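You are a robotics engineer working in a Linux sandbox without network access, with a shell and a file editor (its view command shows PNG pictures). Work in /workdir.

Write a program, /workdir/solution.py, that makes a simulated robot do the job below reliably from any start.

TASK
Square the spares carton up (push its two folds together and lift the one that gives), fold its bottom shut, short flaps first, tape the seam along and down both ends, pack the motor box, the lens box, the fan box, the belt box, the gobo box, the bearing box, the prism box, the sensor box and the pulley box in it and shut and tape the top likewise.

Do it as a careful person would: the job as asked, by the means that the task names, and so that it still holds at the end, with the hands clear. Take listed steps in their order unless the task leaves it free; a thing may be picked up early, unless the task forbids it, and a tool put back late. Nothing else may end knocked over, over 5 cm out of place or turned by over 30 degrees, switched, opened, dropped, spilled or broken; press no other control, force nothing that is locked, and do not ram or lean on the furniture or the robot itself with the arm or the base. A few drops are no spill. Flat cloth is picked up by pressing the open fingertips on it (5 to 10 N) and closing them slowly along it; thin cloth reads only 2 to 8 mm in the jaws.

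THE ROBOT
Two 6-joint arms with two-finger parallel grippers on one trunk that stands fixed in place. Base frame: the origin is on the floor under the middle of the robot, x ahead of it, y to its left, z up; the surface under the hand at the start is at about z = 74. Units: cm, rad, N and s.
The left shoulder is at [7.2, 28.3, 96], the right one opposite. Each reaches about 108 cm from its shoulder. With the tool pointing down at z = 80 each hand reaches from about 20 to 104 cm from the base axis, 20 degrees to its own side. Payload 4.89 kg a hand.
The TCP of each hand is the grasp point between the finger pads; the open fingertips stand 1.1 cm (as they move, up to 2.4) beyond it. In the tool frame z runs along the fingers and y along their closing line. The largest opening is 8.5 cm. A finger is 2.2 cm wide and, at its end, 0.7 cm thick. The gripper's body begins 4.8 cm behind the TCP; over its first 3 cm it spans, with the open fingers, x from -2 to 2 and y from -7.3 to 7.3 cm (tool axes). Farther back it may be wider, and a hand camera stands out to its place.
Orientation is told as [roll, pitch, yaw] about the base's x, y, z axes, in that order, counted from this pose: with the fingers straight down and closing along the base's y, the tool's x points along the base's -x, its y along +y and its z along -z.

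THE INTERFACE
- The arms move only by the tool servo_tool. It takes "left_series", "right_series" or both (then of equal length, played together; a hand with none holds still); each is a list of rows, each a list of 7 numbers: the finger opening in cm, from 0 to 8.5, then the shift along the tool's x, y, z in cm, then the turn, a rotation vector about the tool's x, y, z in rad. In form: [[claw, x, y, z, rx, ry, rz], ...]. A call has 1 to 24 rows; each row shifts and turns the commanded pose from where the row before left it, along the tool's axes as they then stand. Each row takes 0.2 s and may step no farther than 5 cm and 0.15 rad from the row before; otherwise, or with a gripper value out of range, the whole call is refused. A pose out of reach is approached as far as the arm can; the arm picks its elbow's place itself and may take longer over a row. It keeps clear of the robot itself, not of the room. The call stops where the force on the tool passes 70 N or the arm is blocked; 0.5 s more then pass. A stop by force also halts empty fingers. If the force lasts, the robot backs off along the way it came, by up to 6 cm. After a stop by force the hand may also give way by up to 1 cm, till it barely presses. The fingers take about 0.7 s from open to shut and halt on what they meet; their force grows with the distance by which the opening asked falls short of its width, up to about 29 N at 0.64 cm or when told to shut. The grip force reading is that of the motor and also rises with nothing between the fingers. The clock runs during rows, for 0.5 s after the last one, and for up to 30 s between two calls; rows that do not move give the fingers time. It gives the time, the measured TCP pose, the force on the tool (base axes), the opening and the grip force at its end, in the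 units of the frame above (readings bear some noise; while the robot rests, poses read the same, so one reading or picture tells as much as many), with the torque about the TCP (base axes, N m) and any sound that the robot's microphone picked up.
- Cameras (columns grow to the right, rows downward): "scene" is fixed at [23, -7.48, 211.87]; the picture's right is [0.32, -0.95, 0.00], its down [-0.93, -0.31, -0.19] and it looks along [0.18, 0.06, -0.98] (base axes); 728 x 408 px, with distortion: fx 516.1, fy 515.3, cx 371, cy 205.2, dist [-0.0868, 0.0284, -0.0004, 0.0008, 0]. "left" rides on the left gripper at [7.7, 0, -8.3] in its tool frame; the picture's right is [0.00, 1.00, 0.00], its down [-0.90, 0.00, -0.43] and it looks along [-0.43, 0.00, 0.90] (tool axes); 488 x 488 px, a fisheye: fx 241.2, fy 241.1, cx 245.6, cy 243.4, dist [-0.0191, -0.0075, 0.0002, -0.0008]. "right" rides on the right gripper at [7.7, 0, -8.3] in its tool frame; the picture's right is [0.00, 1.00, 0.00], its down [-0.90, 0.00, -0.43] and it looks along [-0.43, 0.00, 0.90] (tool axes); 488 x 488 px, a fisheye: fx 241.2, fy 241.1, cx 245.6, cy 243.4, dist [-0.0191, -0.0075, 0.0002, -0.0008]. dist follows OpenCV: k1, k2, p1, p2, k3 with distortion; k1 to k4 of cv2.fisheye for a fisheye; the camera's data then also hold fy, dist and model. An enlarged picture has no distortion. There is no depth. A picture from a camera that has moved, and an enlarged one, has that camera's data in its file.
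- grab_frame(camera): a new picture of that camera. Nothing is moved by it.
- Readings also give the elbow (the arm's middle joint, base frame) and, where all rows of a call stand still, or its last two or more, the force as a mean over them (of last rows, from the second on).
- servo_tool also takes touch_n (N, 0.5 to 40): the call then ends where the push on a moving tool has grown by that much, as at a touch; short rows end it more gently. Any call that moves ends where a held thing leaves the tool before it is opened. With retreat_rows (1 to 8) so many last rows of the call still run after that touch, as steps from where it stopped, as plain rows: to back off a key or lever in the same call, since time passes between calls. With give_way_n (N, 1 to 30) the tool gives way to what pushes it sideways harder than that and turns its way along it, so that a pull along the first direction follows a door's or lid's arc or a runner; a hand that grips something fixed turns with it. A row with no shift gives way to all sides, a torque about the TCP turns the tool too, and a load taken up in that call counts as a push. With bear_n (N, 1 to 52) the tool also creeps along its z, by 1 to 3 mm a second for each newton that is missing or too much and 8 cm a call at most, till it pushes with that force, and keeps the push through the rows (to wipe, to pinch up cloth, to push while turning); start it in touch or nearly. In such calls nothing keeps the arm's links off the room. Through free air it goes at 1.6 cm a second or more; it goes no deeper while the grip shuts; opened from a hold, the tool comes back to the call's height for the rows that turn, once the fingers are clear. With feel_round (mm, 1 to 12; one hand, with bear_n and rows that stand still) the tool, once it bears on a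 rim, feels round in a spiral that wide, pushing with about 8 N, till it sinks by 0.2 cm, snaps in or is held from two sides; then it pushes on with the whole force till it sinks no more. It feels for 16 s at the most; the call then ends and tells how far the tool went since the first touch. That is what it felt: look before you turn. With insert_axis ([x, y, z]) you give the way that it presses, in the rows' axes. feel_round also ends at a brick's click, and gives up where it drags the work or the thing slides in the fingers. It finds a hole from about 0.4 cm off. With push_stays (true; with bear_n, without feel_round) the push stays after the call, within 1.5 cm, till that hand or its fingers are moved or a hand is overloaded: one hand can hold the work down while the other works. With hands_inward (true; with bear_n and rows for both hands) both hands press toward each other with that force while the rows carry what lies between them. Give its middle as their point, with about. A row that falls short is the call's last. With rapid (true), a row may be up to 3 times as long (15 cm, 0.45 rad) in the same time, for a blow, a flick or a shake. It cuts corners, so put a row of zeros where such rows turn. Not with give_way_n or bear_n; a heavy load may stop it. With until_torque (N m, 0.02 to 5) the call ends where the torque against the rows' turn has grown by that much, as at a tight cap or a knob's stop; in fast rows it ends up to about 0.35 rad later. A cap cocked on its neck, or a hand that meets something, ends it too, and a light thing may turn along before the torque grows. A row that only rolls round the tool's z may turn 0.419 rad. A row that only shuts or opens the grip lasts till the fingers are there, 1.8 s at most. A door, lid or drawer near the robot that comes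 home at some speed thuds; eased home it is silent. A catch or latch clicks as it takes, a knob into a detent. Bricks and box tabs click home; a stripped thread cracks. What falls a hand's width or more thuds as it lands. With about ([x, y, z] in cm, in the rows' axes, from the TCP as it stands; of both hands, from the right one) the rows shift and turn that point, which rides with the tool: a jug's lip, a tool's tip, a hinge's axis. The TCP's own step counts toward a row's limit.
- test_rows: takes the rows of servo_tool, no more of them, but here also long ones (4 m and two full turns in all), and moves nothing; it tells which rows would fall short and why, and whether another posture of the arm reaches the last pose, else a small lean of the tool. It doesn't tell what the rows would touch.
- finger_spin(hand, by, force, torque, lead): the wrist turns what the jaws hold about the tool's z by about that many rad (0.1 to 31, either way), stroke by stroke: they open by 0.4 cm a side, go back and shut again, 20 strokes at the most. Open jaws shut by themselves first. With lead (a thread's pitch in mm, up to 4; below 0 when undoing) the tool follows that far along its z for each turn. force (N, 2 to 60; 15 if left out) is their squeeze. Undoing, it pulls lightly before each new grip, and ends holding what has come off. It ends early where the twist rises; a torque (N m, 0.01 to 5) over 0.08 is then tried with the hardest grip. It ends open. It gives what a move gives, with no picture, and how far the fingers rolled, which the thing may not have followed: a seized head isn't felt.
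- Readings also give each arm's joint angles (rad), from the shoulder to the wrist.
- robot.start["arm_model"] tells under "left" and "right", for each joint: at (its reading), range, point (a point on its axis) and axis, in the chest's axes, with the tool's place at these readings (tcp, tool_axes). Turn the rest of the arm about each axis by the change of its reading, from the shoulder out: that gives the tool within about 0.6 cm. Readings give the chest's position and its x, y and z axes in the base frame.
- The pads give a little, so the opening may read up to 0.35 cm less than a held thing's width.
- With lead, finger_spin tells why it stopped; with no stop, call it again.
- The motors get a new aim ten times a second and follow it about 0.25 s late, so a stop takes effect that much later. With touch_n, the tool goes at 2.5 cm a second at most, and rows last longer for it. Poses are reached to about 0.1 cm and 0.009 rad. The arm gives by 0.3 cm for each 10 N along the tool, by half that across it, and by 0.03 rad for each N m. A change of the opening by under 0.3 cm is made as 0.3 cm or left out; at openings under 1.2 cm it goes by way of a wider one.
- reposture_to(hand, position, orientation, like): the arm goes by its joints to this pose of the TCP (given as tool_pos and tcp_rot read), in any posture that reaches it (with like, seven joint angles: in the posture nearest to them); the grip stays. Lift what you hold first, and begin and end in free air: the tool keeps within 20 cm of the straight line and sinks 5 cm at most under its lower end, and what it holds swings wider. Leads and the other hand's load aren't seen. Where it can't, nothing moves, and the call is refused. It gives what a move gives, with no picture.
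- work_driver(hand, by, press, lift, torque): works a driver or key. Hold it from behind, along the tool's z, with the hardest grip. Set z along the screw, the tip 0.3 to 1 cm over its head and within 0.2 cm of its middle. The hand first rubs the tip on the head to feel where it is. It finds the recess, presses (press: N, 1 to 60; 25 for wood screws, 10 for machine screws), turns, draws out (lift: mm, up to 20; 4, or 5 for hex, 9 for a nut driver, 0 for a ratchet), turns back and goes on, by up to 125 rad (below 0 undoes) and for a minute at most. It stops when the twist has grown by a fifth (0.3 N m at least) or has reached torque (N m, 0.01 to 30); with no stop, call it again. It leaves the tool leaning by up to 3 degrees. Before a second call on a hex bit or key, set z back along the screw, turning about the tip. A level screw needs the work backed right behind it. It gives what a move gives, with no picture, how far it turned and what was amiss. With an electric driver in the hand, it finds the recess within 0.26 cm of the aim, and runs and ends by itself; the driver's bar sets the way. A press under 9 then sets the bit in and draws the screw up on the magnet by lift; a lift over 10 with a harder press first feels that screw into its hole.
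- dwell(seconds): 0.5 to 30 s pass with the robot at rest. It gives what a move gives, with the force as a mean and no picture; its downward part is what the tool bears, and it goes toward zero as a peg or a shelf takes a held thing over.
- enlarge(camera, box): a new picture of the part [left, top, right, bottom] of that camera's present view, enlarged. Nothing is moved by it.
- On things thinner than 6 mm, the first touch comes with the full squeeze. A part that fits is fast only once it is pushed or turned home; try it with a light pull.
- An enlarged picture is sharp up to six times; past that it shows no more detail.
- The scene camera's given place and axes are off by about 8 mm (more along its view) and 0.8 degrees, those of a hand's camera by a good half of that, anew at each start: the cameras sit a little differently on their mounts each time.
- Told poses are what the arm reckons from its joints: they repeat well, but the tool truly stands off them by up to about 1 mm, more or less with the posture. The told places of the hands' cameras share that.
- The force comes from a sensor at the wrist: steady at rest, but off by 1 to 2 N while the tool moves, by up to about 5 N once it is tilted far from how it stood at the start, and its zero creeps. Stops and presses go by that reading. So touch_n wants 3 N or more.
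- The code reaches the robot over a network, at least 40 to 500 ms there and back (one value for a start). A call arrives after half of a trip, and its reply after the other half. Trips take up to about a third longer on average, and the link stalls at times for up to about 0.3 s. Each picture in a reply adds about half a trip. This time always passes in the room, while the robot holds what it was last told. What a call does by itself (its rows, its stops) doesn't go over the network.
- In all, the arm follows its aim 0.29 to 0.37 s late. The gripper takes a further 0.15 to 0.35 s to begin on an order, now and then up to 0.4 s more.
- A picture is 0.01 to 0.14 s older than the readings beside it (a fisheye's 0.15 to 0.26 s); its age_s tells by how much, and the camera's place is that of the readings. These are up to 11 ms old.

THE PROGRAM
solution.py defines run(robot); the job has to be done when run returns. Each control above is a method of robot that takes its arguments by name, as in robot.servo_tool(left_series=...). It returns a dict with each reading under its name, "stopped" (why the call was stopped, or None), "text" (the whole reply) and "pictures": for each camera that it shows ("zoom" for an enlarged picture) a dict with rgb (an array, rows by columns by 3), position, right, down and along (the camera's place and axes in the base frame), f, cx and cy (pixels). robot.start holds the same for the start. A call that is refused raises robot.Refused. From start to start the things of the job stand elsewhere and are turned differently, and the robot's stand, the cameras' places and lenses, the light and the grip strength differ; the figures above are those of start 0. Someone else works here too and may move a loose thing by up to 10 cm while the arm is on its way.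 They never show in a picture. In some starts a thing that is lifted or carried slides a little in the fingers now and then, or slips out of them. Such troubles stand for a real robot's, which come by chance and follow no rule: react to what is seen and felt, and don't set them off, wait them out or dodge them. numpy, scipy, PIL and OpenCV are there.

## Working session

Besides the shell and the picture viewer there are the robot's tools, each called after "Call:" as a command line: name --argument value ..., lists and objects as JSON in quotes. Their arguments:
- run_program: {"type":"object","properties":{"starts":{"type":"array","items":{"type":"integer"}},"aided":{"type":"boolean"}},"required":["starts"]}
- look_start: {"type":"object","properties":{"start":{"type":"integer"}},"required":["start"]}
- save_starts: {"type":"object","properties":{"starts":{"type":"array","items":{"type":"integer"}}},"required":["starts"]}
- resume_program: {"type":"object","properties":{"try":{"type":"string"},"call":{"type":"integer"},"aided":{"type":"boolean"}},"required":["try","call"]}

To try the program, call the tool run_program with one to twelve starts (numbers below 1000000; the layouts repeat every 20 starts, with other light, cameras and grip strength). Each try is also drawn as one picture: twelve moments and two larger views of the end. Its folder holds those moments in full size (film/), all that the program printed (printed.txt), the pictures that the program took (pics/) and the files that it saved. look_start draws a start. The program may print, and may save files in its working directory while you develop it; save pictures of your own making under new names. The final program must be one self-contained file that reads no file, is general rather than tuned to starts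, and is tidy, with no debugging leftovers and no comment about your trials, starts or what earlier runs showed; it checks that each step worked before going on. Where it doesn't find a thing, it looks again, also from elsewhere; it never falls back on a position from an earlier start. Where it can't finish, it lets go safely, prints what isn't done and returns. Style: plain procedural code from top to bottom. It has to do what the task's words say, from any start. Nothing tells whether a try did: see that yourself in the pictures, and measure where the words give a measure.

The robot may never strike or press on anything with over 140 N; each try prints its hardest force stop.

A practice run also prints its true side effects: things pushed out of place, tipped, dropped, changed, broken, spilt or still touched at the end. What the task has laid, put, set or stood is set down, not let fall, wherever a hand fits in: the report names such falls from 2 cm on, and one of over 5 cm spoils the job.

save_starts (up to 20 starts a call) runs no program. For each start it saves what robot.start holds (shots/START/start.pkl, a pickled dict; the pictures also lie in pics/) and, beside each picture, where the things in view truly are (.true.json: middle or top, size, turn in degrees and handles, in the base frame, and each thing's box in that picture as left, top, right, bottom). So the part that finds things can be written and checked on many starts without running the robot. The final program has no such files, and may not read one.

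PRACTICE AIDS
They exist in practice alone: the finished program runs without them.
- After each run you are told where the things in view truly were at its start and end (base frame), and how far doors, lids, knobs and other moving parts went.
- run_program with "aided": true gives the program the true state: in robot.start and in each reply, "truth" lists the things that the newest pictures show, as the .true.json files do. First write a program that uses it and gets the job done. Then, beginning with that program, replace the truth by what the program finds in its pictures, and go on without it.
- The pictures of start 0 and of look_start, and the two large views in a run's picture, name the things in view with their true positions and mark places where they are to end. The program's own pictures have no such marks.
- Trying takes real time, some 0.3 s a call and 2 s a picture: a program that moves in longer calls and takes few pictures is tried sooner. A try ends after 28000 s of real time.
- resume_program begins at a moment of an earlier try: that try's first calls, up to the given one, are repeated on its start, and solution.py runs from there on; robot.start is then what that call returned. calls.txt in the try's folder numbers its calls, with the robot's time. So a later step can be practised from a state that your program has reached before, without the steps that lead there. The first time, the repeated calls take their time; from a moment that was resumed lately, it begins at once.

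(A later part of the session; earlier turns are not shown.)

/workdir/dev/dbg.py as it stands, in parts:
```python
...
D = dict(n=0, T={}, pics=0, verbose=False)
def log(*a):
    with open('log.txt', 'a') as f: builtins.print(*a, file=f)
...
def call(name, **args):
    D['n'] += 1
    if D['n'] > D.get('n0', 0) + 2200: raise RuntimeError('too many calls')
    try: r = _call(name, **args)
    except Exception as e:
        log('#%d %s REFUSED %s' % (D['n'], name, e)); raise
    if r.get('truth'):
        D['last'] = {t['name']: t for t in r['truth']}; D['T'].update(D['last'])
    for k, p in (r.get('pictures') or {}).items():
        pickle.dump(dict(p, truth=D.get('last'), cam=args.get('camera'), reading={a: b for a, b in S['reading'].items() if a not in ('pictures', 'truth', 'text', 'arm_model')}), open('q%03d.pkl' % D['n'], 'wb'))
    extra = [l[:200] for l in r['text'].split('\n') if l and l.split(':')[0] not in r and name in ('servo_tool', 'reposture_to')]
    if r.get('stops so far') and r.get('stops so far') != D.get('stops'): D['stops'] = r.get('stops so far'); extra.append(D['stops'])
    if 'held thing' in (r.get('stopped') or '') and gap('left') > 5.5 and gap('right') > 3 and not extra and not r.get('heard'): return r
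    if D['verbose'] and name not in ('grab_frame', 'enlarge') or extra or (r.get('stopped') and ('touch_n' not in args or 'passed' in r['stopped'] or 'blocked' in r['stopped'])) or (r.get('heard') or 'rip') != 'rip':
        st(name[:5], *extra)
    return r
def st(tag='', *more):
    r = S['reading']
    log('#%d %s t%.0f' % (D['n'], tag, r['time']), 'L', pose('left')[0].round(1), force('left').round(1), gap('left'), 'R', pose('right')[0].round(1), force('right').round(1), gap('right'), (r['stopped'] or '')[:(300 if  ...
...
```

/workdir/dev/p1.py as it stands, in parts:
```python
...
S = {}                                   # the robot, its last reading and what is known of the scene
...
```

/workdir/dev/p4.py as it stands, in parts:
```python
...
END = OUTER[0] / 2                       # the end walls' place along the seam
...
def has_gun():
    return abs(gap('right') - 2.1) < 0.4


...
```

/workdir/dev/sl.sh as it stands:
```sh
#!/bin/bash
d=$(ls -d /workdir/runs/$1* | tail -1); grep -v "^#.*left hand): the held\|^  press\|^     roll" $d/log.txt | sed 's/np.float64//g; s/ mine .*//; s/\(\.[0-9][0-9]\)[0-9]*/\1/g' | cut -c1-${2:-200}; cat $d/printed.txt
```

```bash
cd /workdir/runs; for d in 118_*; do echo "--- $d"; grep -h "DROPPED\|   gun\|find_fallen\|TROUBLE\|is_taped\|== take_gun\|== carry\|== fetch\|== put_gun\|     -> False" $d/log.txt | sed 's/np.float64//g; s/array//; s/ mine.*//; s/L \[[^]]*\] \[[^]]*\] [0-9.]* //' | sed "s/'name': 'red tape gun', //; s/'size': \[30.7, 12.5, 5.8\], //" | cut -c1-200 | awk '{ if ($1=="==") printf "%s%s ", $2, $5; else printf "\n%s\n", $0 }' | grep -v '^$'; done
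```

```text
--- 118_start601
take_gun1t466 
#290 DROPPED t490 R [ 63.4 -33.6 105.7] [ 1.9  1.  -2.1] 0.0   roll < roll < tape_right_end < tape_seam < seal < seal < shut_bottom
   gun None
TROUBLE #292 the tape gun slipped out of the jaws roll:1374 < roll:1729 < tape_right_end:1405 < tape_seam:1451 < seal:1497 < seal:1763
  find_fallen_gun() #334 -> (([ 69.75, -55.45,  76.82]), (96.82010100294083), (-22.657391620518023), (-90.0))
carry_gun_home1t592 
  find_fallen_gun() #386 -> (([ 69.69, -55.36,  76.9 ]), (96.70306901428856), (-22.7679118219939), (-90.0))
carry_gun_home2t695 fetch_gun1t724 is_taped1t734 
     -> False 
take_gun2t790 put_gun_back1t922 fetch_gun2t931 is_taped2t941 take_gun3t1414 
#887 DROPPED t1450 R [ 55.3 -22.6 105.7] [3.  2.2 1.6] 2.96  rip land < tape_right_end < tape_seam < seal < seal < shut_top < run
   gun {'centre': [56.0, -23.9, 99.0], 'yaw': 124.0, 'tilt': 90, 'foot_top_z': [83.3, 114.6], 'handles': [[55.4, -22.8, 108.4]]}
put_gun_back2t1556 fetch_gun3t1565 is_taped3t1576 
--- 118_start605
take_gun1t489 
#327 DROPPED t614 R [ 36.1   5.2 102.7] [ 3.2 -2.9  2. ] 2.62   tape_seam < seal < seal < shut_bottom
   gun {'centre': [39.7, 0.6, 97.0], 'yaw': -46.0, 'tilt': 94, 'foot_top_z': [80.7, 113.4], 'handles': [[35.2, 5.6, 103.8]]}
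put_gun_back1t649 fetch_gun1t659 is_taped1t672 take_gun2t1218 
#709 DROPPED t1340 R [32.2 10.2 86.2] [ 2.7 -3.3  0.8] 2.91   roll < roll < tape_left_end < tape_seam < seal < seal < shut_top
   gun {'centre': [35.1, 5.9, 85.9], 'yaw': -54.0, 'tilt': 91, 'foot_top_z': [74.4, 97.4], 'handles': [[29.6, 13.4, 87.7]]}
TROUBLE #711 the tape gun slipped out of the jaws roll:1374 < roll:1729 < tape_left_end:1433 < tape_seam:1453 < seal:1497 < seal:1763
put_gun_back2t1375 fetch_gun2t1385 is_taped2t1400 
--- 118_start606
take_gun1t477 
#298 DROPPED t548 R [ 39.6   1.  108.7] [ 2.8 -5.6  3.7] 2.24  rip roll < roll < tape_along < tape_seam < seal < seal < shut_bottom
   gun {'centre': [42.0, -2.9, 106.4], 'yaw': -58.0, 'tilt': 89, 'foot_top_z': [90.8, 121.9], 'handles': [[37.9, 3.6, 112.1]]}
put_gun_back1t632 fetch_gun1t642 is_taped1t654 take_gun2t1191 
#695 DROPPED t1256 R [ 47.1 -10.8 103.4] [ 2.2 -4.7  4.3] 2.19  rip roll < roll < tape_along < tape_seam < seal < seal < shut_top
   gun {'centre': [49.0, -13.7, 100.1], 'yaw': -57.0, 'tilt': 90, 'foot_top_z': [83.5, 116.7], 'handles': [[45.9, -9.1, 107.8]]}
put_gun_back2t1348 fetch_gun2t1358 is_taped2t1371 
--- 118_start607
take_gun1t377 
#314 DROPPED t494 R [ 63.8 -30.3 103.4] [ 0.8 -2.7  0.7] 0.0   turn_wrist < tape_seam < seal < seal < shut_bottom < run
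   gun {'centre': [69.2, -37.3, 78.9], 'yaw': 125.0, 'tilt': 90, 'foot_top_z': [67.6, 90.3], 'handles': [[74.6, -44.9, 77.2]]}
  find_fallen_gun() #353 -> (([ 74.44, -44.47,  77.19]), (126.21316771794062), (-22.51750313365824), (-90.0))
carry_gun_home1t597 fetch_gun1t626 is_taped1t636 
     -> False 
take_gun2t1137 
#787 DROPPED t1267 R [ 48.  -42.4  87. ] [-0.6  1.7 -1.9] 0.0   put_gun_back < seal < seal < shut_top < run < run < <module>
   gun {'centre': [47.2, -38.8, 76.9], 'yaw': 4.0, 'tilt': 0, 'foot_top_z': [74.0, 79.8], 'handles': [[38.0, -41.1, 76.9]]}
put_gun_back1t1276 fetch_gun2t1307 is_taped2t1316 
--- 118_start609
take_gun1t471 
#271 DROPPED t491 R [ 65.3 -36.2 100.5] [-0.7  0.3 -0.1] 2.66   roll < roll < tape_right_end < tape_seam < seal < seal < shut_bottom
   gun None
TROUBLE #273 the tape gun slipped out of the jaws roll:1374 < roll:1729 < tape_right_end:1405 < tape_seam:1451 < seal:1497 < seal:1763
put_gun_back1t525 fetch_gun1t537 is_taped1t548 
     -> False 
take_gun2t612 put_gun_back2t757 fetch_gun2t767 is_taped2t778 take_gun3t1296 
#827 DROPPED t1422 R [35.4  6.5 95.8] [-0.8  1.2 -0.6] 2.74   tape_seam < seal < seal < shut_top < run < run
   gun {'centre': [38.4, 2.3, 90.9], 'yaw': -49.0, 'tilt': 93, 'foot_top_z': [74.4, 107.3], 'handles': [[34.3, 7.3, 97.8]]}
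put_gun_back3t1453 fetch_gun3t1463 is_taped3t1475 
--- 118_start610
take_gun1t386 
#246 DROPPED t439 R [ 53.7 -18.9 111.2] [-5.3  1.1  2.5] 2.21   tape_along < tape_seam < seal < seal
   gun {'centre': [55.4, -21.8, 107.6], 'yaw': -57.0, 'tilt': 90, 'foot_top_z': [91.0, 124.1], 'handles': [[52.6, -17.5, 115.6]]}
put_gun_back1t537 fetch_gun1t547 is_taped1t558 take_gun2t1080 
#678 DROPPED t1181 R [32.8 10.7 87.1] [-6.1  2.9  1.9] 2.28   roll < roll < tape_left_end < tape_seam < seal < seal < shut_top
   gun {'centre': [35.5, 6.4, 88.3], 'yaw': -56.0, 'tilt': 91, 'foot_top_z': [79.9, 96.6], 'handles': [[30.1, 14.2, 87.9]]}
put_gun_back2t1230 fetch_gun2t1240 is_taped2t1253 
--- 118_start611
take_gun1t517 
#265 DROPPED t527 R [ 64.1 -33.8 103.5] [-0.3  1.  -4.5] 2.16   land < tape_right_end < tape_seam < seal < seal < shut_bottom < run
   gun None
TROUBLE #269 the tape gun slid too far in the jaws land:1385 < tape_right_end:1400 < tape_seam:1451 < seal:1497 < seal:1763 < shut_bottom:1609
put_gun_back1t570 fetch_gun1t582 is_taped1t595 
     -> False 
take_gun2t660 put_gun_back2t814 fetch_gun2t825 is_taped2t837 take_gun3t1377 
#805 DROPPED t1480 R [32.4 10.  88.2] [-2.7  2.9 -4.8] 2.27   roll < roll < tape_left_end < tape_seam < seal < seal < shut_top
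   gun {'centre': [35.3, 5.8, 89.2], 'yaw': -55.0, 'tilt': 90, 'foot_top_z': [80.7, 97.7], 'handles': [[29.8, 13.6, 88.9]]}
put_gun_back3t1538 fetch_gun3t1548 is_taped3t1562 
--- 118_start613
take_gun1t409 
#205 DROPPED t413 R [ 54.9 -55.4 104.9] [ 4.5 -0.4  0. ] 0.0   turn_wrist < tape_seam < seal < seal < shut_bottom < run
   gun None
TROUBLE #212 the tape gun slipped out of the jaws roll:1374 < roll:1729 < land:1390 < tape_right_end:1400 < tape_seam:1451 < seal:1497
  find_fallen_gun() #254 -> (([ 72.42, -55.65,  77.15]), (179.42463987373094), (-22.099163331528928), (-90.0))
carry_gun_home1t555 fetch_gun1t591 is_taped1t603 
     -> False 
take_gun2t668 put_gun_back1t827 fetch_gun2t838 is_taped2t850 take_gun3t1406 
#781 DROPPED t1483 R [36.   5.4 96.9] [ 8.9 -1.7  1.2] 2.2   tape_along < tape_seam < seal < seal < shut_top < run
   gun {'centre': [38.6, 1.4, 96.2], 'yaw': -56.0, 'tilt': 90, 'foot_top_z': [83.5, 109.0], 'handles': [[33.5, 8.9, 99.1]]}
put_gun_back2t1573 fetch_gun3t1584 is_taped3t1597 
```

```bash
cd /workdir/runs; awk '/find_fallen/{n++} n>=1 && n<=2' 118_start601/log.txt | head -20 | cut -c1-300; awk '/is_taped1/{n++} n>=1' 118_start607/log.txt | head -8 | cut -c1-200; cd ../dev; cat qv.py; python3 qv.py 118_start601 4 0.7 322 326 330 334
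```

```text
  find_fallen_gun() #334 -> (array([ 69.75, -55.45,  76.82]), np.float64(96.82010100294083), np.float64(-22.657391620518023), np.float64(-90.0))
#342 servo t571 L [ 48.   24.  103.9] [-0.3  0.2  0.2] 7.05 R [ 68.4 -43.6  90.8] [-0.3  0.2  0. ] 2.99 stopped in row 5 (right hand): the held thing left the tool; 
== carry_gun_home1 at #350 t592 mine [ 51.05 -15.   -56.49] true [44.1, -19.3, 86.4] -56.0 90 in [50.4, -15.0, 90.6] -56.0 bbf=52 bw=92 fbf=52 ftf=-4 lbf=88 lw=88 rbf=88 rw=88
  look_at_gun(16, 60) #369 -> None
  find_fallen_gun() #386 -> (array([ 69.69, -55.36,  76.9 ]), np.float64(96.70306901428856), np.float64(-22.7679118219939), np.float64(-90.0))
== carry_gun_home2 at #404 t695 mine [ 51.05 -15.   -56.49] true [44.1, -19.3, 86.4] -56.0 90 in [50.4, -15.0, 90.6] -56.0 bbf=52 bw=92 fbf=52 ftf=-4 lbf=88 lw=88 rbf=88 rw=88
  look_at_gun(16, 60) #411 -> [ 42.64 -60.74 -19.05]
  look_at_gun(16, 60) #424 -> [ 44.27 -62.57 -15.14]
== fetch_gun1 at #424 t724 mine [ 51.05 -15.   -56.49] true [44.1, -19.3, 86.4] -56.0 90 in [50.4, -15.0, 90.6] -56.0 bbf=52 bw=92 fbf=52 ftf=-4 lbf=88 lw=88 rbf=88 rw=88
  look_at_carton() #429 -> 0
== is_taped1 at #434 t734 mine [ 50.45 -15.21 -57.54] true [44.1, -19.3, 86.4] -56.0 90 in [50.4, -15.0, 90.6] -56.0 bbf=52 bw=92 fbf=52 ftf=-4 lbf=88 lw=88 rbf=88 rw=88
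     -> False 
  press('right', 22) #438 -> -0.17300965714564953
  press('left', 26) #444 -> -0.19140835364861336
== fold_long_flaps2 at #445 t758 mine [ 50.45 -15.21 -57.54] true [44.2, -19.2, 86.4] -56.0 90 in [50.5, -15.0, 90.6] -56.0 bbf=90 bw=92 fbf=90 lbf=90 lw=88 rbf=90 rw=88
     -> True 
  look_at_carton() #452 -> 0
  look_at_gun() #459 -> [ 44.28 -62.53 -15.12]
   slide #468 0.12 1.7 true 0.34 0.6
== take_gun2 at #468 t790 mine [ 50.64 -15.19 -57.32] true [44.2, -19.2, 86.4] -56.0 90 in [50.6, -15.0, 90.6] -56.0 bbf=90 bw=92 fbf=90 lbf=90 lw=88 rbf=90 rw=88
== is_taped1 at #399 t636 mine [ 48.54  -8.63 -53.2 ] true [42.3, -13.1, 86.4] -53.0 90 in [48.4, -8.4, 90.6] -53.0 bbf=90 bw=92 fbf=90 lbf=90 lw=88 rbf=90 rw=88
     -> True 
  close_in(10.9, 14) #402 -> 10.9
== turn_carton3 at #407 t654 mine [ 50. -11. -87.] true [42.5, -11.5, 86.4] -86.0 90 in [50.2, -11.0, 90.6] -86.0 bbf=90 bw=92 fbf=90 lbf=90 lw=88 rbf=90 rw=88
     -> [0] 
  look_at_carton() #412 -> 0
  close_in(10.9, 14) #415 -> 10.9
== turn_carton4 at #421 t680 mine [ 50. -11. -87.] true [50.2, -10.8, 89.5] -87.0 180 in [54.4, -10.7, 90.5] -87.0 bbf=90 bw=92 fbf=90 lbf=90 lw=88 rbf=90 rw=88
# python3 qv.py RUN cols scale calls... -> /tmp/m.png of pickled pictures (crop optional via env CROP=l,t,r,b)
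import sys,glob,pickle,os,cv2,numpy as np
d=sorted(glob.glob('/workdir/runs/'+sys.argv[1]+'*'))[-1]; cols=int(sys.argv[2]); sc=float(sys.argv[3])
ns=sys.argv[4:] or [f[-8:-4].strip('q/') for f in sorted(glob.glob(d+'/q*.pkl'))]
ims=[]
for n in ns:
    im=pickle.load(open(d+'/q%03d.pkl'%int(n),'rb'))['rgb'][...,::-1]
    if os.environ.get('CROP'): l,t,r,b=map(int,os.environ['CROP'].split(',')); im=im[t:b,l:r]
    im=cv2.resize(im,None,fx=sc,fy=sc,interpolation=cv2.INTER_CUBIC); cv2.putText(im,str(n),(4,16),0,0.6,(0,255,255),2); ims.append(im)
h=max(i.shape[0] for i in ims); w=max(i.shape[1] for i in ims)
W=np.zeros((h*-(-len(ims)//cols),w*cols,3),np.uint8)
for k,i in enumerate(ims): W[k//cols*h:k//cols*h+i.shape[0],k%cols*w:k%cols*w+i.shape[1]]=i
cv2.imwrite('/tmp/m.png',W); print(W.shape,ns)
(342, 1368, 3) ['322', '326', '330', '334']
```

View /tmp/m.png

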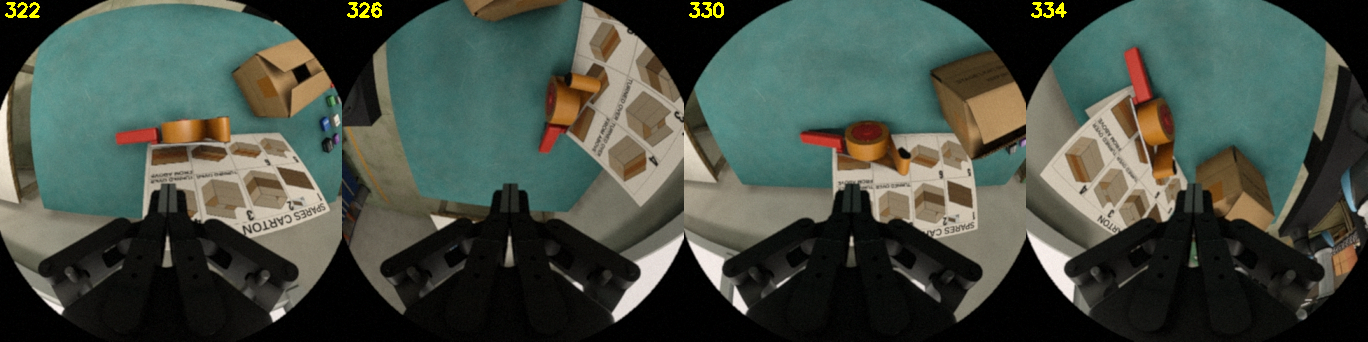

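```bash
cd /workdir/dev; cat > td.py <<'EOF'

# ======== practice harness: the gun is let go in free air in the first three rounds of each seal
_call2 = call
RNG = np.random.default_rng(int.from_bytes(__import__('os').urandom(4), 'big'))
def call(name, **args):
    stack = [f.name for f in traceback.extract_stack()]
    if D.get('drop in') and name == 'servo_tool' and 'right_series' in args and 'roll' not in stack and 'grip' not in stack:
        D['drop in'] -= 1
        if not D['drop in'] and S['opening']['right'] == 0 and has_gun():
            k = RNG.integers(len(args['right_series'])) + 1
            first = {h: v[:k] if 'series' in h else v for h, v in args.items()}
            rest_ = {h: v[k:] if 'series' in h else v for h, v in args.items()}
            r = _call2(name, **first)
            if r['stopped']: return r
            _call2('servo_tool', right_series=[[3.6, 0, 0, 0, 0, 0, 0]] * 7); r = _call2('servo_tool', right_series=[[0, 0, 0, 0, 0, 0, 0]] * 3)
            st('DROPPED', ' < '.join(n for n in stack[-2:-7:-1] if n not in ('g', 'move', 'go')))
            _call2('grab_frame', camera='scene'); log('   gun', D['last'].get('red tape gun'))
            if not rest_['right_series']: return r
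            args = rest_
    return _call2(name, **args)
_take_gun = take_gun
def take_gun():
    r = _take_gun(); D['round'] += 1
    if r and D['round'] <= 3: D['drop in'] = int(RNG.integers(1, 15))
    return r
_is_taped = is_taped
def is_taped(leg):
    r = _is_taped(leg); log('   really taped', r); D['drop in'] = 0
    return r and D['round'] > 3
_fetch_gun = fetch_gun
def fetch_gun():
    D['drop in'] = 0; _fetch_gun()
_seal = seal
def seal(*a):
    D['round'] = 0; _seal(*a)
EOF
sed -i 's/+ 2200: raise/+ 3200: raise/' dbg.py; ./mk.sh p1.py p2.py p3.py p4.py p5.py dbg.py td.py tf.py; cat > dl.sh <<'EOF'
#!/bin/bash
cd /workdir/runs; for d in $1_*; do echo "--- $d"; grep -h "DROPPED\|   gun\|find_fallen\|TROUBLE\|really\|== take_gun\|== carry\|== fetch\|== put_gun\|passed\|blocked\|END\|Error" $d/log.txt | sed 's/np.float64//g; s/array//; s/ mine.*//; s/L \[[^]]*\] \[[^]]*\] [0-9.]* //' | sed "s/'name': 'red tape gun', //; s/'size': \[30.7, 12.5, 5.8\], //; s/, 'foot_top_z.*//; s/ [a-z_]*:[0-9]* <.*//; s/\(\.[0-9]\)[0-9]*/\1/g" | cut -c1-150 | awk '{ if ($1=="==") printf "%s ", $2; else if ($1=="really") printf "TAPED=%s\n", $3; else {$1=$1; printf "| %s ", $0} }'; echo; done
EOF
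chmod +x dl.sh
```

```text
(no output)
```

Call:
run_program --starts '[621,630,631,625,629,627]' --aided true

```text
start 621: the program ran to its end; ended at 2720 s after 1702 calls; force stops 0; side effects: none; picture: runs/119_start621/film.png
truly, at the start (base frame, cm): spares carton middle [33.5, -19.1, 74.2], turned -72.0 degrees; motor box middle [63.7, 5.4, 75.8], turned 55.0 degrees; spares carton inside top [29.5, -20.4, 81.8], turned -72.0 degrees; lens box middle [42.8, 3.0, 75.6], turned -18.0 degrees; fan box middle [60.6, 13.6, 75.2], turned 136.0 degrees; belt box middle [36.9, 10.7, 75.1], turned 36.0 degrees; gobo box middle [57.6, -7.7, 75.0], turned -5.0 degrees; bearing box middle [49.2, 9.8, 75.4], turned -174.0 degrees; prism box middle [49.7, 19.6, 75.5], turned 31.0 degrees; sensor box middle [52.4, -19.4, 75.0], turned 177.0 degrees; pulley box middle [47.1, -4.0, 75.3], turned -54.0 degrees; red tape gun middle [44.4, -62.5, 76.9], turned -15.0 degrees; spares carton back top flap middle [46.4, -30.7, 75.1], turned to 0.0 degrees (shut 90.0, open 0.0); spares carton back wall middle [38.2, -33.4, 75.1], turned to 178.0 degrees (shut 90.0, open 0.0); carton leaflet middle [78.9, -30.7, 87.3], turned -84.0 degrees; spares carton left top flap middle [40.3, -13.2, 74.8], turned to 0.0 degrees (shut 90.0, open 0.0)
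truly, at the end (base frame, cm): spares carton middle [56.8, -10.7, 79.0], turned -56.0 degrees; spares carton right top flap middle [54.6, -21.5, 83.4], turned to 90.0 degrees (shut 90.0, open 0.0); spares carton left top flap middle [46.7, -9.1, 83.4], turned to 90.0 degrees (shut 90.0, open 0.0); spares carton right wall middle [56.9, -24.6, 79.0], turned to 87.5 degrees (shut 90.0, open 0.0); spares carton left wall middle [44.4, -6.0, 79.0], turned to 87.5 degrees (shut 90.0, open 0.0); spares carton back top flap middle [47.6, -17.7, 83.8], turned to 90.3 degrees (shut 90.0, open 0.0); spares carton front top flap middle [53.7, -12.8, 83.8], turned to 90.3 degrees (shut 90.0, open 0.0); carton leaflet middle [79.1, -30.7, 87.3], turned -83.0 degrees; spares carton back wall middle [44.5, -19.8, 79.0], turned to 92.5 degrees (shut 90.0, open 0.0); red tape gun middle [44.2, -62.4, 76.9], turned -15.0 degrees
truly, parts that move: spares carton back top flap turns from 90 (shut) to 0 (open) degrees: 0 at the start, 0 to 90.4 on the way, 90.3 at the end; spares carton back wall turns from 90 (shut) to 0 (open) degrees: 178 at the start, 70 to 178 on the way, 92.5 at the end; spares carton left top flap turns from 90 (shut) to 0 (open) degrees: 0 at the start, 0 to 91.3 on the way, 90 at the end; spares carton back bottom flap turns from 90 (shut) to 0 (open) degrees: 0 at the start, 0 to 90.3 on the way, 90 at the end; spares carton front top flap turns from 90 (shut) to 0 (open) degrees: 0 at the start, -1.1 to 90.3 on the way, 90.3 at the end; spares carton left wall turns from 90 (shut) to 0 (open) degrees: 2 at the start, 2 to 110 on the way, 87.5 at the end; spares carton right top flap turns from 90 (shut) to 0 (open) degrees: -0 at the start, -0 to 91 on the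 way, 90 at the end; spares carton right wall turns from 90 (shut) to 0 (open) degrees: 2 at the start, 2 to 90 on the way, 87.5 at the end
The taping was broken off because the tape gun slipped out of the jaws.
The taping was broken off because the tape gun slipped out of the jaws.
The carton is packed, and taped at the bottom and the top.

start 630: the program ran to its end; ended at 2963 s after 1862 calls; force stops 0; side effects: none; picture: runs/119_start630/film.png
truly, at the start (base frame, cm): spares carton middle [54.9, -19.9, 74.2], turned -104.0 degrees; motor box middle [41.2, -1.5, 75.8], turned -105.0 degrees; spares carton inside top [50.8, -18.9, 81.8], turned -104.0 degrees; lens box middle [56.5, 5.6, 75.6], turned -43.0 degrees; fan box middle [50.0, -2.8, 75.2], turned 107.0 degrees; belt box middle [38.0, 8.0, 75.1], turned -134.0 degrees; gobo box middle [64.3, 4.9, 75.0], turned 73.0 degrees; bearing box middle [38.5, 19.1, 75.4], turned 85.0 degrees; prism box middle [48.6, 16.5, 75.5], turned -125.0 degrees; sensor box middle [47.9, 24.6, 75.0], turned 70.0 degrees; pulley box middle [61.6, 21.0, 75.3], turned -163.0 degrees; spares carton back top flap middle [59.7, -36.5, 75.1], turned to 0.0 degrees (shut 90.0, open 0.0); carton leaflet middle [80.7, -21.0, 87.3], turned -94.0 degrees; spares carton front top flap middle [63.3, -21.9, 74.2], turned to 0.0 degrees (shut 90.0, open 0.0); spares carton back wall middle [51.3, -34.4, 75.1], turned to 178.0 degrees (shut 90.0, open 0.0); spares carton left top flap middle [63.7, -18.4, 74.8], turned to 0.0 degrees (shut 90.0, open 0.0)
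truly, at the end (base frame, cm): spares carton middle [56.0, -9.8, 79.0], turned -59.0 degrees; spares carton right top flap middle [53.2, -20.4, 83.4], turned to 90.0 degrees (shut 90.0, open 0.0); spares carton left top flap middle [45.8, -7.7, 83.4], turned to 90.0 degrees (shut 90.0, open 0.0); spares carton right wall middle [55.3, -23.6, 79.0], turned to 88.1 degrees (shut 90.0, open 0.0); spares carton left wall middle [43.7, -4.5, 79.0], turned to 88.1 degrees (shut 90.0, open 0.0); spares carton back top flap middle [46.3, -16.2, 83.8], turned to 90.3 degrees (shut 90.0, open 0.0); spares carton front top flap middle [52.7, -11.8, 83.8], turned to 90.3 degrees (shut 90.0, open 0.0); spares carton back wall middle [43.1, -18.2, 79.0], turned to 91.9 degrees (shut 90.0, open 0.0); carton leaflet middle [82.7, -21.1, 87.3], turned -89.0 degrees; red tape gun middle [52.6, -55.6, 76.9], turned 19.0 degrees
truly, parts that move: spares carton back top flap turns from 90 (shut) to 0 (open) degrees: 0 at the start, 0 to 90.4 on the way, 90.3 at the end; spares carton front top flap turns from 90 (shut) to 0 (open) degrees: 0 at the start, -1.2 to 90.3 on the way, 90.3 at the end; spares carton back wall turns from 90 (shut) to 0 (open) degrees: 178 at the start, 69.3 to 178 on the way, 91.9 at the end; spares carton left top flap turns from 90 (shut) to 0 (open) degrees: 0 at the start, 0 to 91.4 on the way, 90 at the end; spares carton left wall turns from 90 (shut) to 0 (open) degrees: 2 at the start, 2 to 110.7 on the way, 88.1 at the end; spares carton left bottom flap turns from 90 (shut) to 0 (open) degrees: 0 at the start, 0 to 92.4 on the way, 89.7 at the end; spares carton front bottom flap turns from 90 (shut) to 0 (open) degrees: 0 at the start, 0 to 90.4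 on the way, 90 at the end; spares carton right wall turns from 90 (shut) to 0 (open) degrees: 2 at the start, 2 to 89.9 on the way, 88.1 at the end
The taping was broken off because the roller did not meet the carton.
The taping was broken off because the tape gun slipped out of the jaws.
The taping was broken off because the tape gun slipped out of the jaws.
The carton is packed, and taped at the bottom and the top.

start 631: the program ran to its end; ended at 1833 s after 1224 calls; force stops 0; side effects: none; picture: runs/119_start631/film.png
truly, at the start (base frame, cm): spares carton middle [40.1, -27.4, 74.2], turned -56.0 degrees; motor box middle [36.1, -5.7, 75.8], turned -121.0 degrees; spares carton inside top [36.5, -29.7, 81.8], turned -56.0 degrees; lens box middle [65.3, -6.7, 75.6], turned 130.0 degrees; fan box middle [56.4, 1.8, 75.2], turned 169.0 degrees; belt box middle [66.7, 5.2, 75.1], turned 162.0 degrees; gobo box middle [37.3, 15.5, 75.0], turned -40.0 degrees; bearing box middle [46.9, 16.2, 75.4], turned 150.0 degrees; prism box middle [55.8, -17.0, 75.5], turned -173.0 degrees; sensor box middle [50.3, -5.2, 75.0], turned -117.0 degrees; pulley box middle [35.5, 5.4, 75.3], turned 162.0 degrees; red tape gun middle [59.6, -63.5, 76.9], turned 26.0 degrees; spares carton back wall middle [48.4, -39.8, 75.1], turned to 178.0 degrees (shut 90.0, open 0.0); spares carton back bottom flap middle [41.2, -44.6, 75.1], turned to 0.0 degrees (shut 90.0, open 0.0); spares carton back top flap middle [55.5, -35.1, 75.1], turned to 0.0 degrees (shut 90.0, open 0.0); carton leaflet middle [85.6, -23.7, 87.3], turned -96.0 degrees
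truly, at the end (base frame, cm): spares carton middle [56.8, -10.5, 79.0], turned -56.0 degrees; sensor box middle [47.7, -10.8, 81.3], turned -146.0 degrees; pulley box middle [50.7, -15.4, 81.6], turned -146.0 degrees; spares carton left top flap middle [46.5, -8.8, 83.5], turned to 88.6 degrees (shut 90.0, open 0.0); spares carton right top flap middle [54.5, -21.2, 83.5], turned to 88.6 degrees (shut 90.0, open 0.0); spares carton back top flap middle [46.8, -17.8, 86.1], turned to 52.6 degrees (shut 90.0, open 0.0); spares carton front top flap middle [54.2, -12.2, 86.1], turned to 52.6 degrees (shut 90.0, open 0.0); spares carton left wall middle [44.3, -5.7, 79.0], turned to 87.9 degrees (shut 90.0, open 0.0); spares carton right wall middle [56.7, -24.3, 79.0], turned to 87.9 degrees (shut 90.0, open 0.0); spares carton back wall middle [44.3, -19.5, 79.0], turned to 92.1 degrees (shut 90.0, open 0.0); spares carton left bottom flap middle [46.5, -8.8, 74.5], turned to 89.7 degrees (shut 90.0, open 0.0); spares carton right bottom flap middle [54.5, -21.2, 74.5], turned to 89.7 degrees (shut 90.0, open 0.0); spares carton front bottom flap middle [53.6, -12.6, 74.2], turned to 90.0 degrees (shut 90.0, open 0.0); carton leaflet middle [85.6, -23.7, 87.3], turned -96.0 degrees
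truly, parts that move: spares carton back wall turns from 90 (shut) to 0 (open) degrees: 178 at the start, 70.3 to 178 on the way, 92.1 at the end; spares carton back bottom flap turns from 90 (shut) to 0 (open) degrees: 0 at the start, 0 to 90.3 on the way, 90 at the end; spares carton back top flap turns from 90 (shut) to 0 (open) degrees: 0 at the start, 0 to 90.4 on the way, 52.6 at the end; spares carton left top flap turns from 90 (shut) to 0 (open) degrees: 0 at the start, 0 to 91.4 on the way, 88.6 at the end; spares carton front top flap turns from 90 (shut) to 0 (open) degrees: 0 at the start, -1 to 90.3 on the way, 52.6 at the end; spares carton left wall turns from 90 (shut) to 0 (open) degrees: 2 at the start, 2 to 109.7 on the way, 87.9 at the end; spares carton right wall turns from 90 (shut) to 0 (open) degrees: 2 at the start, 2 to 90.3 on the way, 87.9 at the end; spares carton front bottom flap turns from 90 (shut) to 0 (open) degrees: 0 at the start, 0 to 90.4 on the way, 90 at the end
The taping was broken off because the tape gun slipped out of the jaws.
The tape gun slipped and is not back in its place.
The tape gun slipped and is not back in its place.
The tape gun slipped and is not back in its place.
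The tape gun slipped and is not back in its place.
The tape gun slipped and is not back in its place.
The tape gun slipped and is not back in its place.
The tape gun slipped and is not back in its place.
Stopped because the seam could not be shut and taped. Not done: shutting and taping the top.

start 625: the program ran to its end; ended at 2484 s after 1513 calls; force stops 0; side effects: none; picture: runs/119_start625/film.png
truly, at the start (base frame, cm): motor box middle [59.2, 10.5, 75.8], turned 4.0 degrees; spares carton inside top [44.8, -35.6, 81.8], turned 9.0 degrees; lens box middle [49.5, 6.7, 75.6], turned -4.0 degrees; fan box middle [66.0, -7.9, 75.2], turned -18.0 degrees; belt box middle [53.0, -8.9, 75.1], turned -25.0 degrees; gobo box middle [71.1, 2.7, 75.0], turned -24.0 degrees; bearing box middle [67.1, 13.3, 75.4], turned -52.0 degrees; prism box middle [41.0, 10.9, 75.5], turned 15.0 degrees; sensor box middle [43.2, -7.3, 75.0], turned -155.0 degrees; pulley box middle [48.8, 17.4, 75.3], turned -62.0 degrees; spares carton back bottom flap middle [60.3, -37.6, 75.1], turned to 0.0 degrees (shut 90.0, open 0.0); carton leaflet middle [87.5, -31.2, 87.3], turned -82.0 degrees; spares carton back wall middle [59.0, -29.1, 75.1], turned to 178.0 degrees (shut 90.0, open 0.0); spares carton front bottom flap middle [45.5, -40.0, 74.2], turned to 0.0 degrees (shut 90.0, open 0.0); spares carton back top flap middle [57.6, -20.6, 75.1], turned to 0.0 degrees (shut 90.0, open 0.0); spares carton right top flap middle [61.1, -20.4, 74.4], turned to -0.0 degrees (shut 90.0, open 0.0)
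truly, at the end (base frame, cm): spares carton middle [56.5, -10.6, 79.0], turned -56.0 degrees; spares carton right top flap middle [54.2, -21.2, 83.4], turned to 90.0 degrees (shut 90.0, open 0.0); spares carton left top flap middle [46.2, -8.8, 83.4], turned to 90.0 degrees (shut 90.0, open 0.0); spares carton right wall middle [56.4, -24.3, 79.0], turned to 88.1 degrees (shut 90.0, open 0.0); spares carton left wall middle [44.0, -5.7, 79.0], turned to 88.1 degrees (shut 90.0, open 0.0); spares carton back top flap middle [47.1, -17.4, 83.8], turned to 90.3 degrees (shut 90.0, open 0.0); spares carton front top flap middle [53.3, -12.7, 83.8], turned to 90.3 degrees (shut 90.0, open 0.0); spares carton back wall middle [44.0, -19.5, 79.0], turned to 91.9 degrees (shut 90.0, open 0.0); carton leaflet middle [87.5, -31.2, 87.3], turned -82.0 degrees; red tape gun middle [53.2, -66.5, 76.9], turned -1.0 degrees
truly, parts that move: spares carton back bottom flap turns from 90 (shut) to 0 (open) degrees: 0 at the start, 0 to 90.3 on the way, 90 at the end; spares carton back wall turns from 90 (shut) to 0 (open) degrees: 178 at the start, 70 to 178 on the way, 91.9 at the end; spares carton front bottom flap turns from 90 (shut) to 0 (open) degrees: 0 at the start, 0 to 90.4 on the way, 90 at the end; spares carton back top flap turns from 90 (shut) to 0 (open) degrees: 0 at the start, 0 to 90.4 on the way, 90.3 at the end; spares carton right top flap turns from 90 (shut) to 0 (open) degrees: -0 at the start, -0 to 90.5 on the way, 90 at the end; spares carton front top flap turns from 90 (shut) to 0 (open) degrees: 0 at the start, -1.3 to 90.3 on the way, 90.3 at the end; spares carton left top flap turns from 90 (shut) to 0 (open) degrees: 0 at the start, 0 to 91.3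 on the way, 90 at the end; spares carton left bottom flap turns from 90 (shut) to 0 (open) degrees: 0 at the start, 0 to 91.8 on the way, 89.7 at the end
The taping was broken off because the tape gun slipped out of the jaws.
The taping was broken off because the tape gun slipped out of the jaws.
The taping was broken off because the tape gun slipped out of the jaws.
The taping was broken off because the tape gun slipped out of the jaws.
The taping was broken off because the tape gun slipped out of the jaws.
The carton is packed, and taped at the bottom and the top.

start 629: the program ran to its end; ended at 2893 s after 1863 calls; force stops 0; side effects: none; picture: runs/119_start629/film.png
truly, at the start (base frame, cm): spares carton middle [51.0, -14.5, 74.2], turned -90.0 degrees; motor box middle [60.5, 3.3, 75.8], turned -61.0 degrees; spares carton inside top [46.8, -14.5, 81.8], turned -90.0 degrees; lens box middle [73.2, 3.4, 75.6], turned 12.0 degrees; fan box middle [70.1, -8.0, 75.2], turned 78.0 degrees; belt box middle [44.0, 7.1, 75.1], turned -100.0 degrees; gobo box middle [52.9, 26.8, 75.0], turned -88.0 degrees; bearing box middle [43.1, 12.5, 75.4], turned 3.0 degrees; prism box middle [54.5, 13.0, 75.5], turned 84.0 degrees; sensor box middle [71.1, 22.5, 75.0], turned 161.0 degrees; pulley box middle [50.8, -0.3, 75.3], turned 55.0 degrees; spares carton back top flap middle [59.6, -29.5, 75.1], turned to 0.0 degrees (shut 90.0, open 0.0); spares carton back wall middle [51.0, -29.5, 75.1], turned to 178.0 degrees (shut 90.0, open 0.0); red tape gun middle [54.9, -51.8, 76.9], turned 5.0 degrees; spares carton front top flap middle [59.6, -14.5, 74.2], turned to 0.0 degrees (shut 90.0, open 0.0); spares carton back bottom flap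 middle [42.4, -29.5, 75.1], turned to 0.0 degrees (shut 90.0, open 0.0)
truly, at the end (base frame, cm): spares carton middle [56.6, -10.9, 79.0], turned -56.0 degrees; spares carton right top flap middle [54.4, -21.7, 83.4], turned to 90.0 degrees (shut 90.0, open 0.0); spares carton left top flap middle [46.4, -9.3, 83.4], turned to 90.0 degrees (shut 90.0, open 0.0); spares carton right wall middle [56.7, -24.7, 79.0], turned to 87.5 degrees (shut 90.0, open 0.0); spares carton left wall middle [44.2, -6.2, 79.0], turned to 87.5 degrees (shut 90.0, open 0.0); spares carton back top flap middle [47.4, -17.9, 83.8], turned to 90.3 degrees (shut 90.0, open 0.0); spares carton front top flap middle [53.5, -13.1, 83.8], turned to 90.3 degrees (shut 90.0, open 0.0); spares carton back wall middle [44.3, -20.0, 79.0], turned to 92.5 degrees (shut 90.0, open 0.0); red tape gun middle [54.8, -51.4, 76.9], turned 5.0 degrees; carton leaflet middle [93.9, -20.0, 87.3], turned -90.0 degrees
truly, parts that move: spares carton back top flap turns from 90 (shut) to 0 (open) degrees: 0 at the start, 0 to 90.4 on the way, 90.3 at the end; spares carton back wall turns from 90 (shut) to 0 (open) degrees: 178 at the start, 69.9 to 178 on the way, 92.5 at the end; spares carton front top flap turns from 90 (shut) to 0 (open) degrees: 0 at the start, -1.3 to 90.3 on the way, 90.3 at the end; spares carton back bottom flap turns from 90 (shut) to 0 (open) degrees: 0 at the start, -0.1 to 90.3 on the way, 90 at the end; spares carton left top flap turns from 90 (shut) to 0 (open) degrees: 0 at the start, 0 to 90.9 on the way, 90 at the end; spares carton left wall turns from 90 (shut) to 0 (open) degrees: 2 at the start, 2 to 110.1 on the way, 87.5 at the end; spares carton left bottom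 flap turns from 90 (shut) to 0 (open) degrees: 0 at the start, 0 to 91.9 on the way, 89.7 at the end; spares carton front bottom flap turns from 90 (shut) to 0 (open) degrees: 0 at the start, 0 to 90.4 on the way, 90 at the end
The taping was broken off because the tape gun slipped out of the jaws.
The taping was broken off because the tape gun slipped out of the jaws.
The carton is packed, and taped at the bottom and the top.

start 627: the program ran to its end; ended at 3030 s after 1779 calls; force stops 0; side effects: none; picture: runs/119_start627/film.png
truly, at the start (base frame, cm): spares carton middle [40.5, -7.0, 74.2], turned -79.0 degrees; motor box middle [50.4, 11.2, 75.8], turned 31.0 degrees; spares carton inside top [36.4, -7.8, 81.8], turned -79.0 degrees; lens box middle [59.6, 32.7, 75.6], turned 45.0 degrees; fan box middle [33.6, 31.2, 75.2], turned -156.0 degrees; belt box middle [62.7, 2.6, 75.1], turned 71.0 degrees; gobo box middle [67.2, 21.8, 75.0], turned 51.0 degrees; bearing box middle [29.7, 16.8, 75.4], turned -19.0 degrees; prism box middle [36.6, 14.3, 75.5], turned 58.0 degrees; sensor box middle [48.2, 21.6, 75.0], turned 116.0 degrees; pulley box middle [51.8, 28.3, 75.3], turned 40.0 degrees; carton leaflet middle [81.7, -8.0, 87.3], turned -86.0 degrees; spares carton front top flap middle [49.0, -5.4, 74.2], turned to 0.0 degrees (shut 90.0, open 0.0); spares carton back top flap middle [51.8, -20.1, 75.1], turned to 0.0 degrees (shut 90.0, open 0.0); spares carton left top flap middle [48.0, -2.0, 74.8], turned to 0.0 degrees (shut 90.0, open 0.0); spares carton left wall middle [39.9, -3.5, 74.8], turned to 2.0 degrees (shut 90.0, open 0.0)
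truly, at the end (base frame, cm): spares carton middle [56.7, -6.2, 79.0], turned -56.0 degrees; spares carton right top flap middle [54.4, -17.0, 83.4], turned to 90.0 degrees (shut 90.0, open 0.0); spares carton left top flap middle [46.5, -4.5, 83.4], turned to 90.0 degrees (shut 90.0, open 0.0); spares carton right wall middle [56.7, -20.1, 79.0], turned to 87.4 degrees (shut 90.0, open 0.0); spares carton left wall middle [44.3, -1.4, 79.0], turned to 87.4 degrees (shut 90.0, open 0.0); spares carton back top flap middle [47.4, -13.2, 83.8], turned to 90.3 degrees (shut 90.0, open 0.0); spares carton front top flap middle [53.5, -8.3, 83.8], turned to 90.3 degrees (shut 90.0, open 0.0); red tape gun middle [49.4, -43.6, 76.9], turned 28.0 degrees; spares carton back wall middle [44.3, -15.3, 79.0], turned to 92.6 degrees (shut 90.0, open 0.0); carton leaflet middle [82.6, -7.7, 87.3], turned -83.0 degrees
truly, parts that move: spares carton front top flap turns from 90 (shut) to 0 (open) degrees: 0 at the start, -0.7 to 90.4 on the way, 90.3 at the end; spares carton back top flap turns from 90 (shut) to 0 (open) degrees: 0 at the start, 0 to 90.4 on the way, 90.3 at the end; spares carton left top flap turns from 90 (shut) to 0 (open) degrees: 0 at the start, 0 to 91.6 on the way, 90 at the end; spares carton left wall turns from 90 (shut) to 0 (open) degrees: 2 at the start, 2 to 109.9 on the way, 87.4 at the end; spares carton right top flap turns from 90 (shut) to 0 (open) degrees: -0 at the start, -0 to 90.6 on the way, 90 at the end; spares carton right wall turns from 90 (shut) to 0 (open) degrees: 2 at the start, 2 to 89.7 on the way, 87.4 at the end; spares carton back wall turns from 90 (shut) to 0 (open) degrees: 178 at the start, 70.1 to 178 on the way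, 92.6 at the end; spares carton back bottom flap turns from 90 (shut) to 0 (open) degrees: 0 at the start, 0 to 90.3 on the way, 90 at the end
The taping was broken off because the tape gun slipped out of the jaws.
The taping was broken off because the tape gun slid too far in the jaws.
The carton is packed, and taped at the bottom and the top.
```

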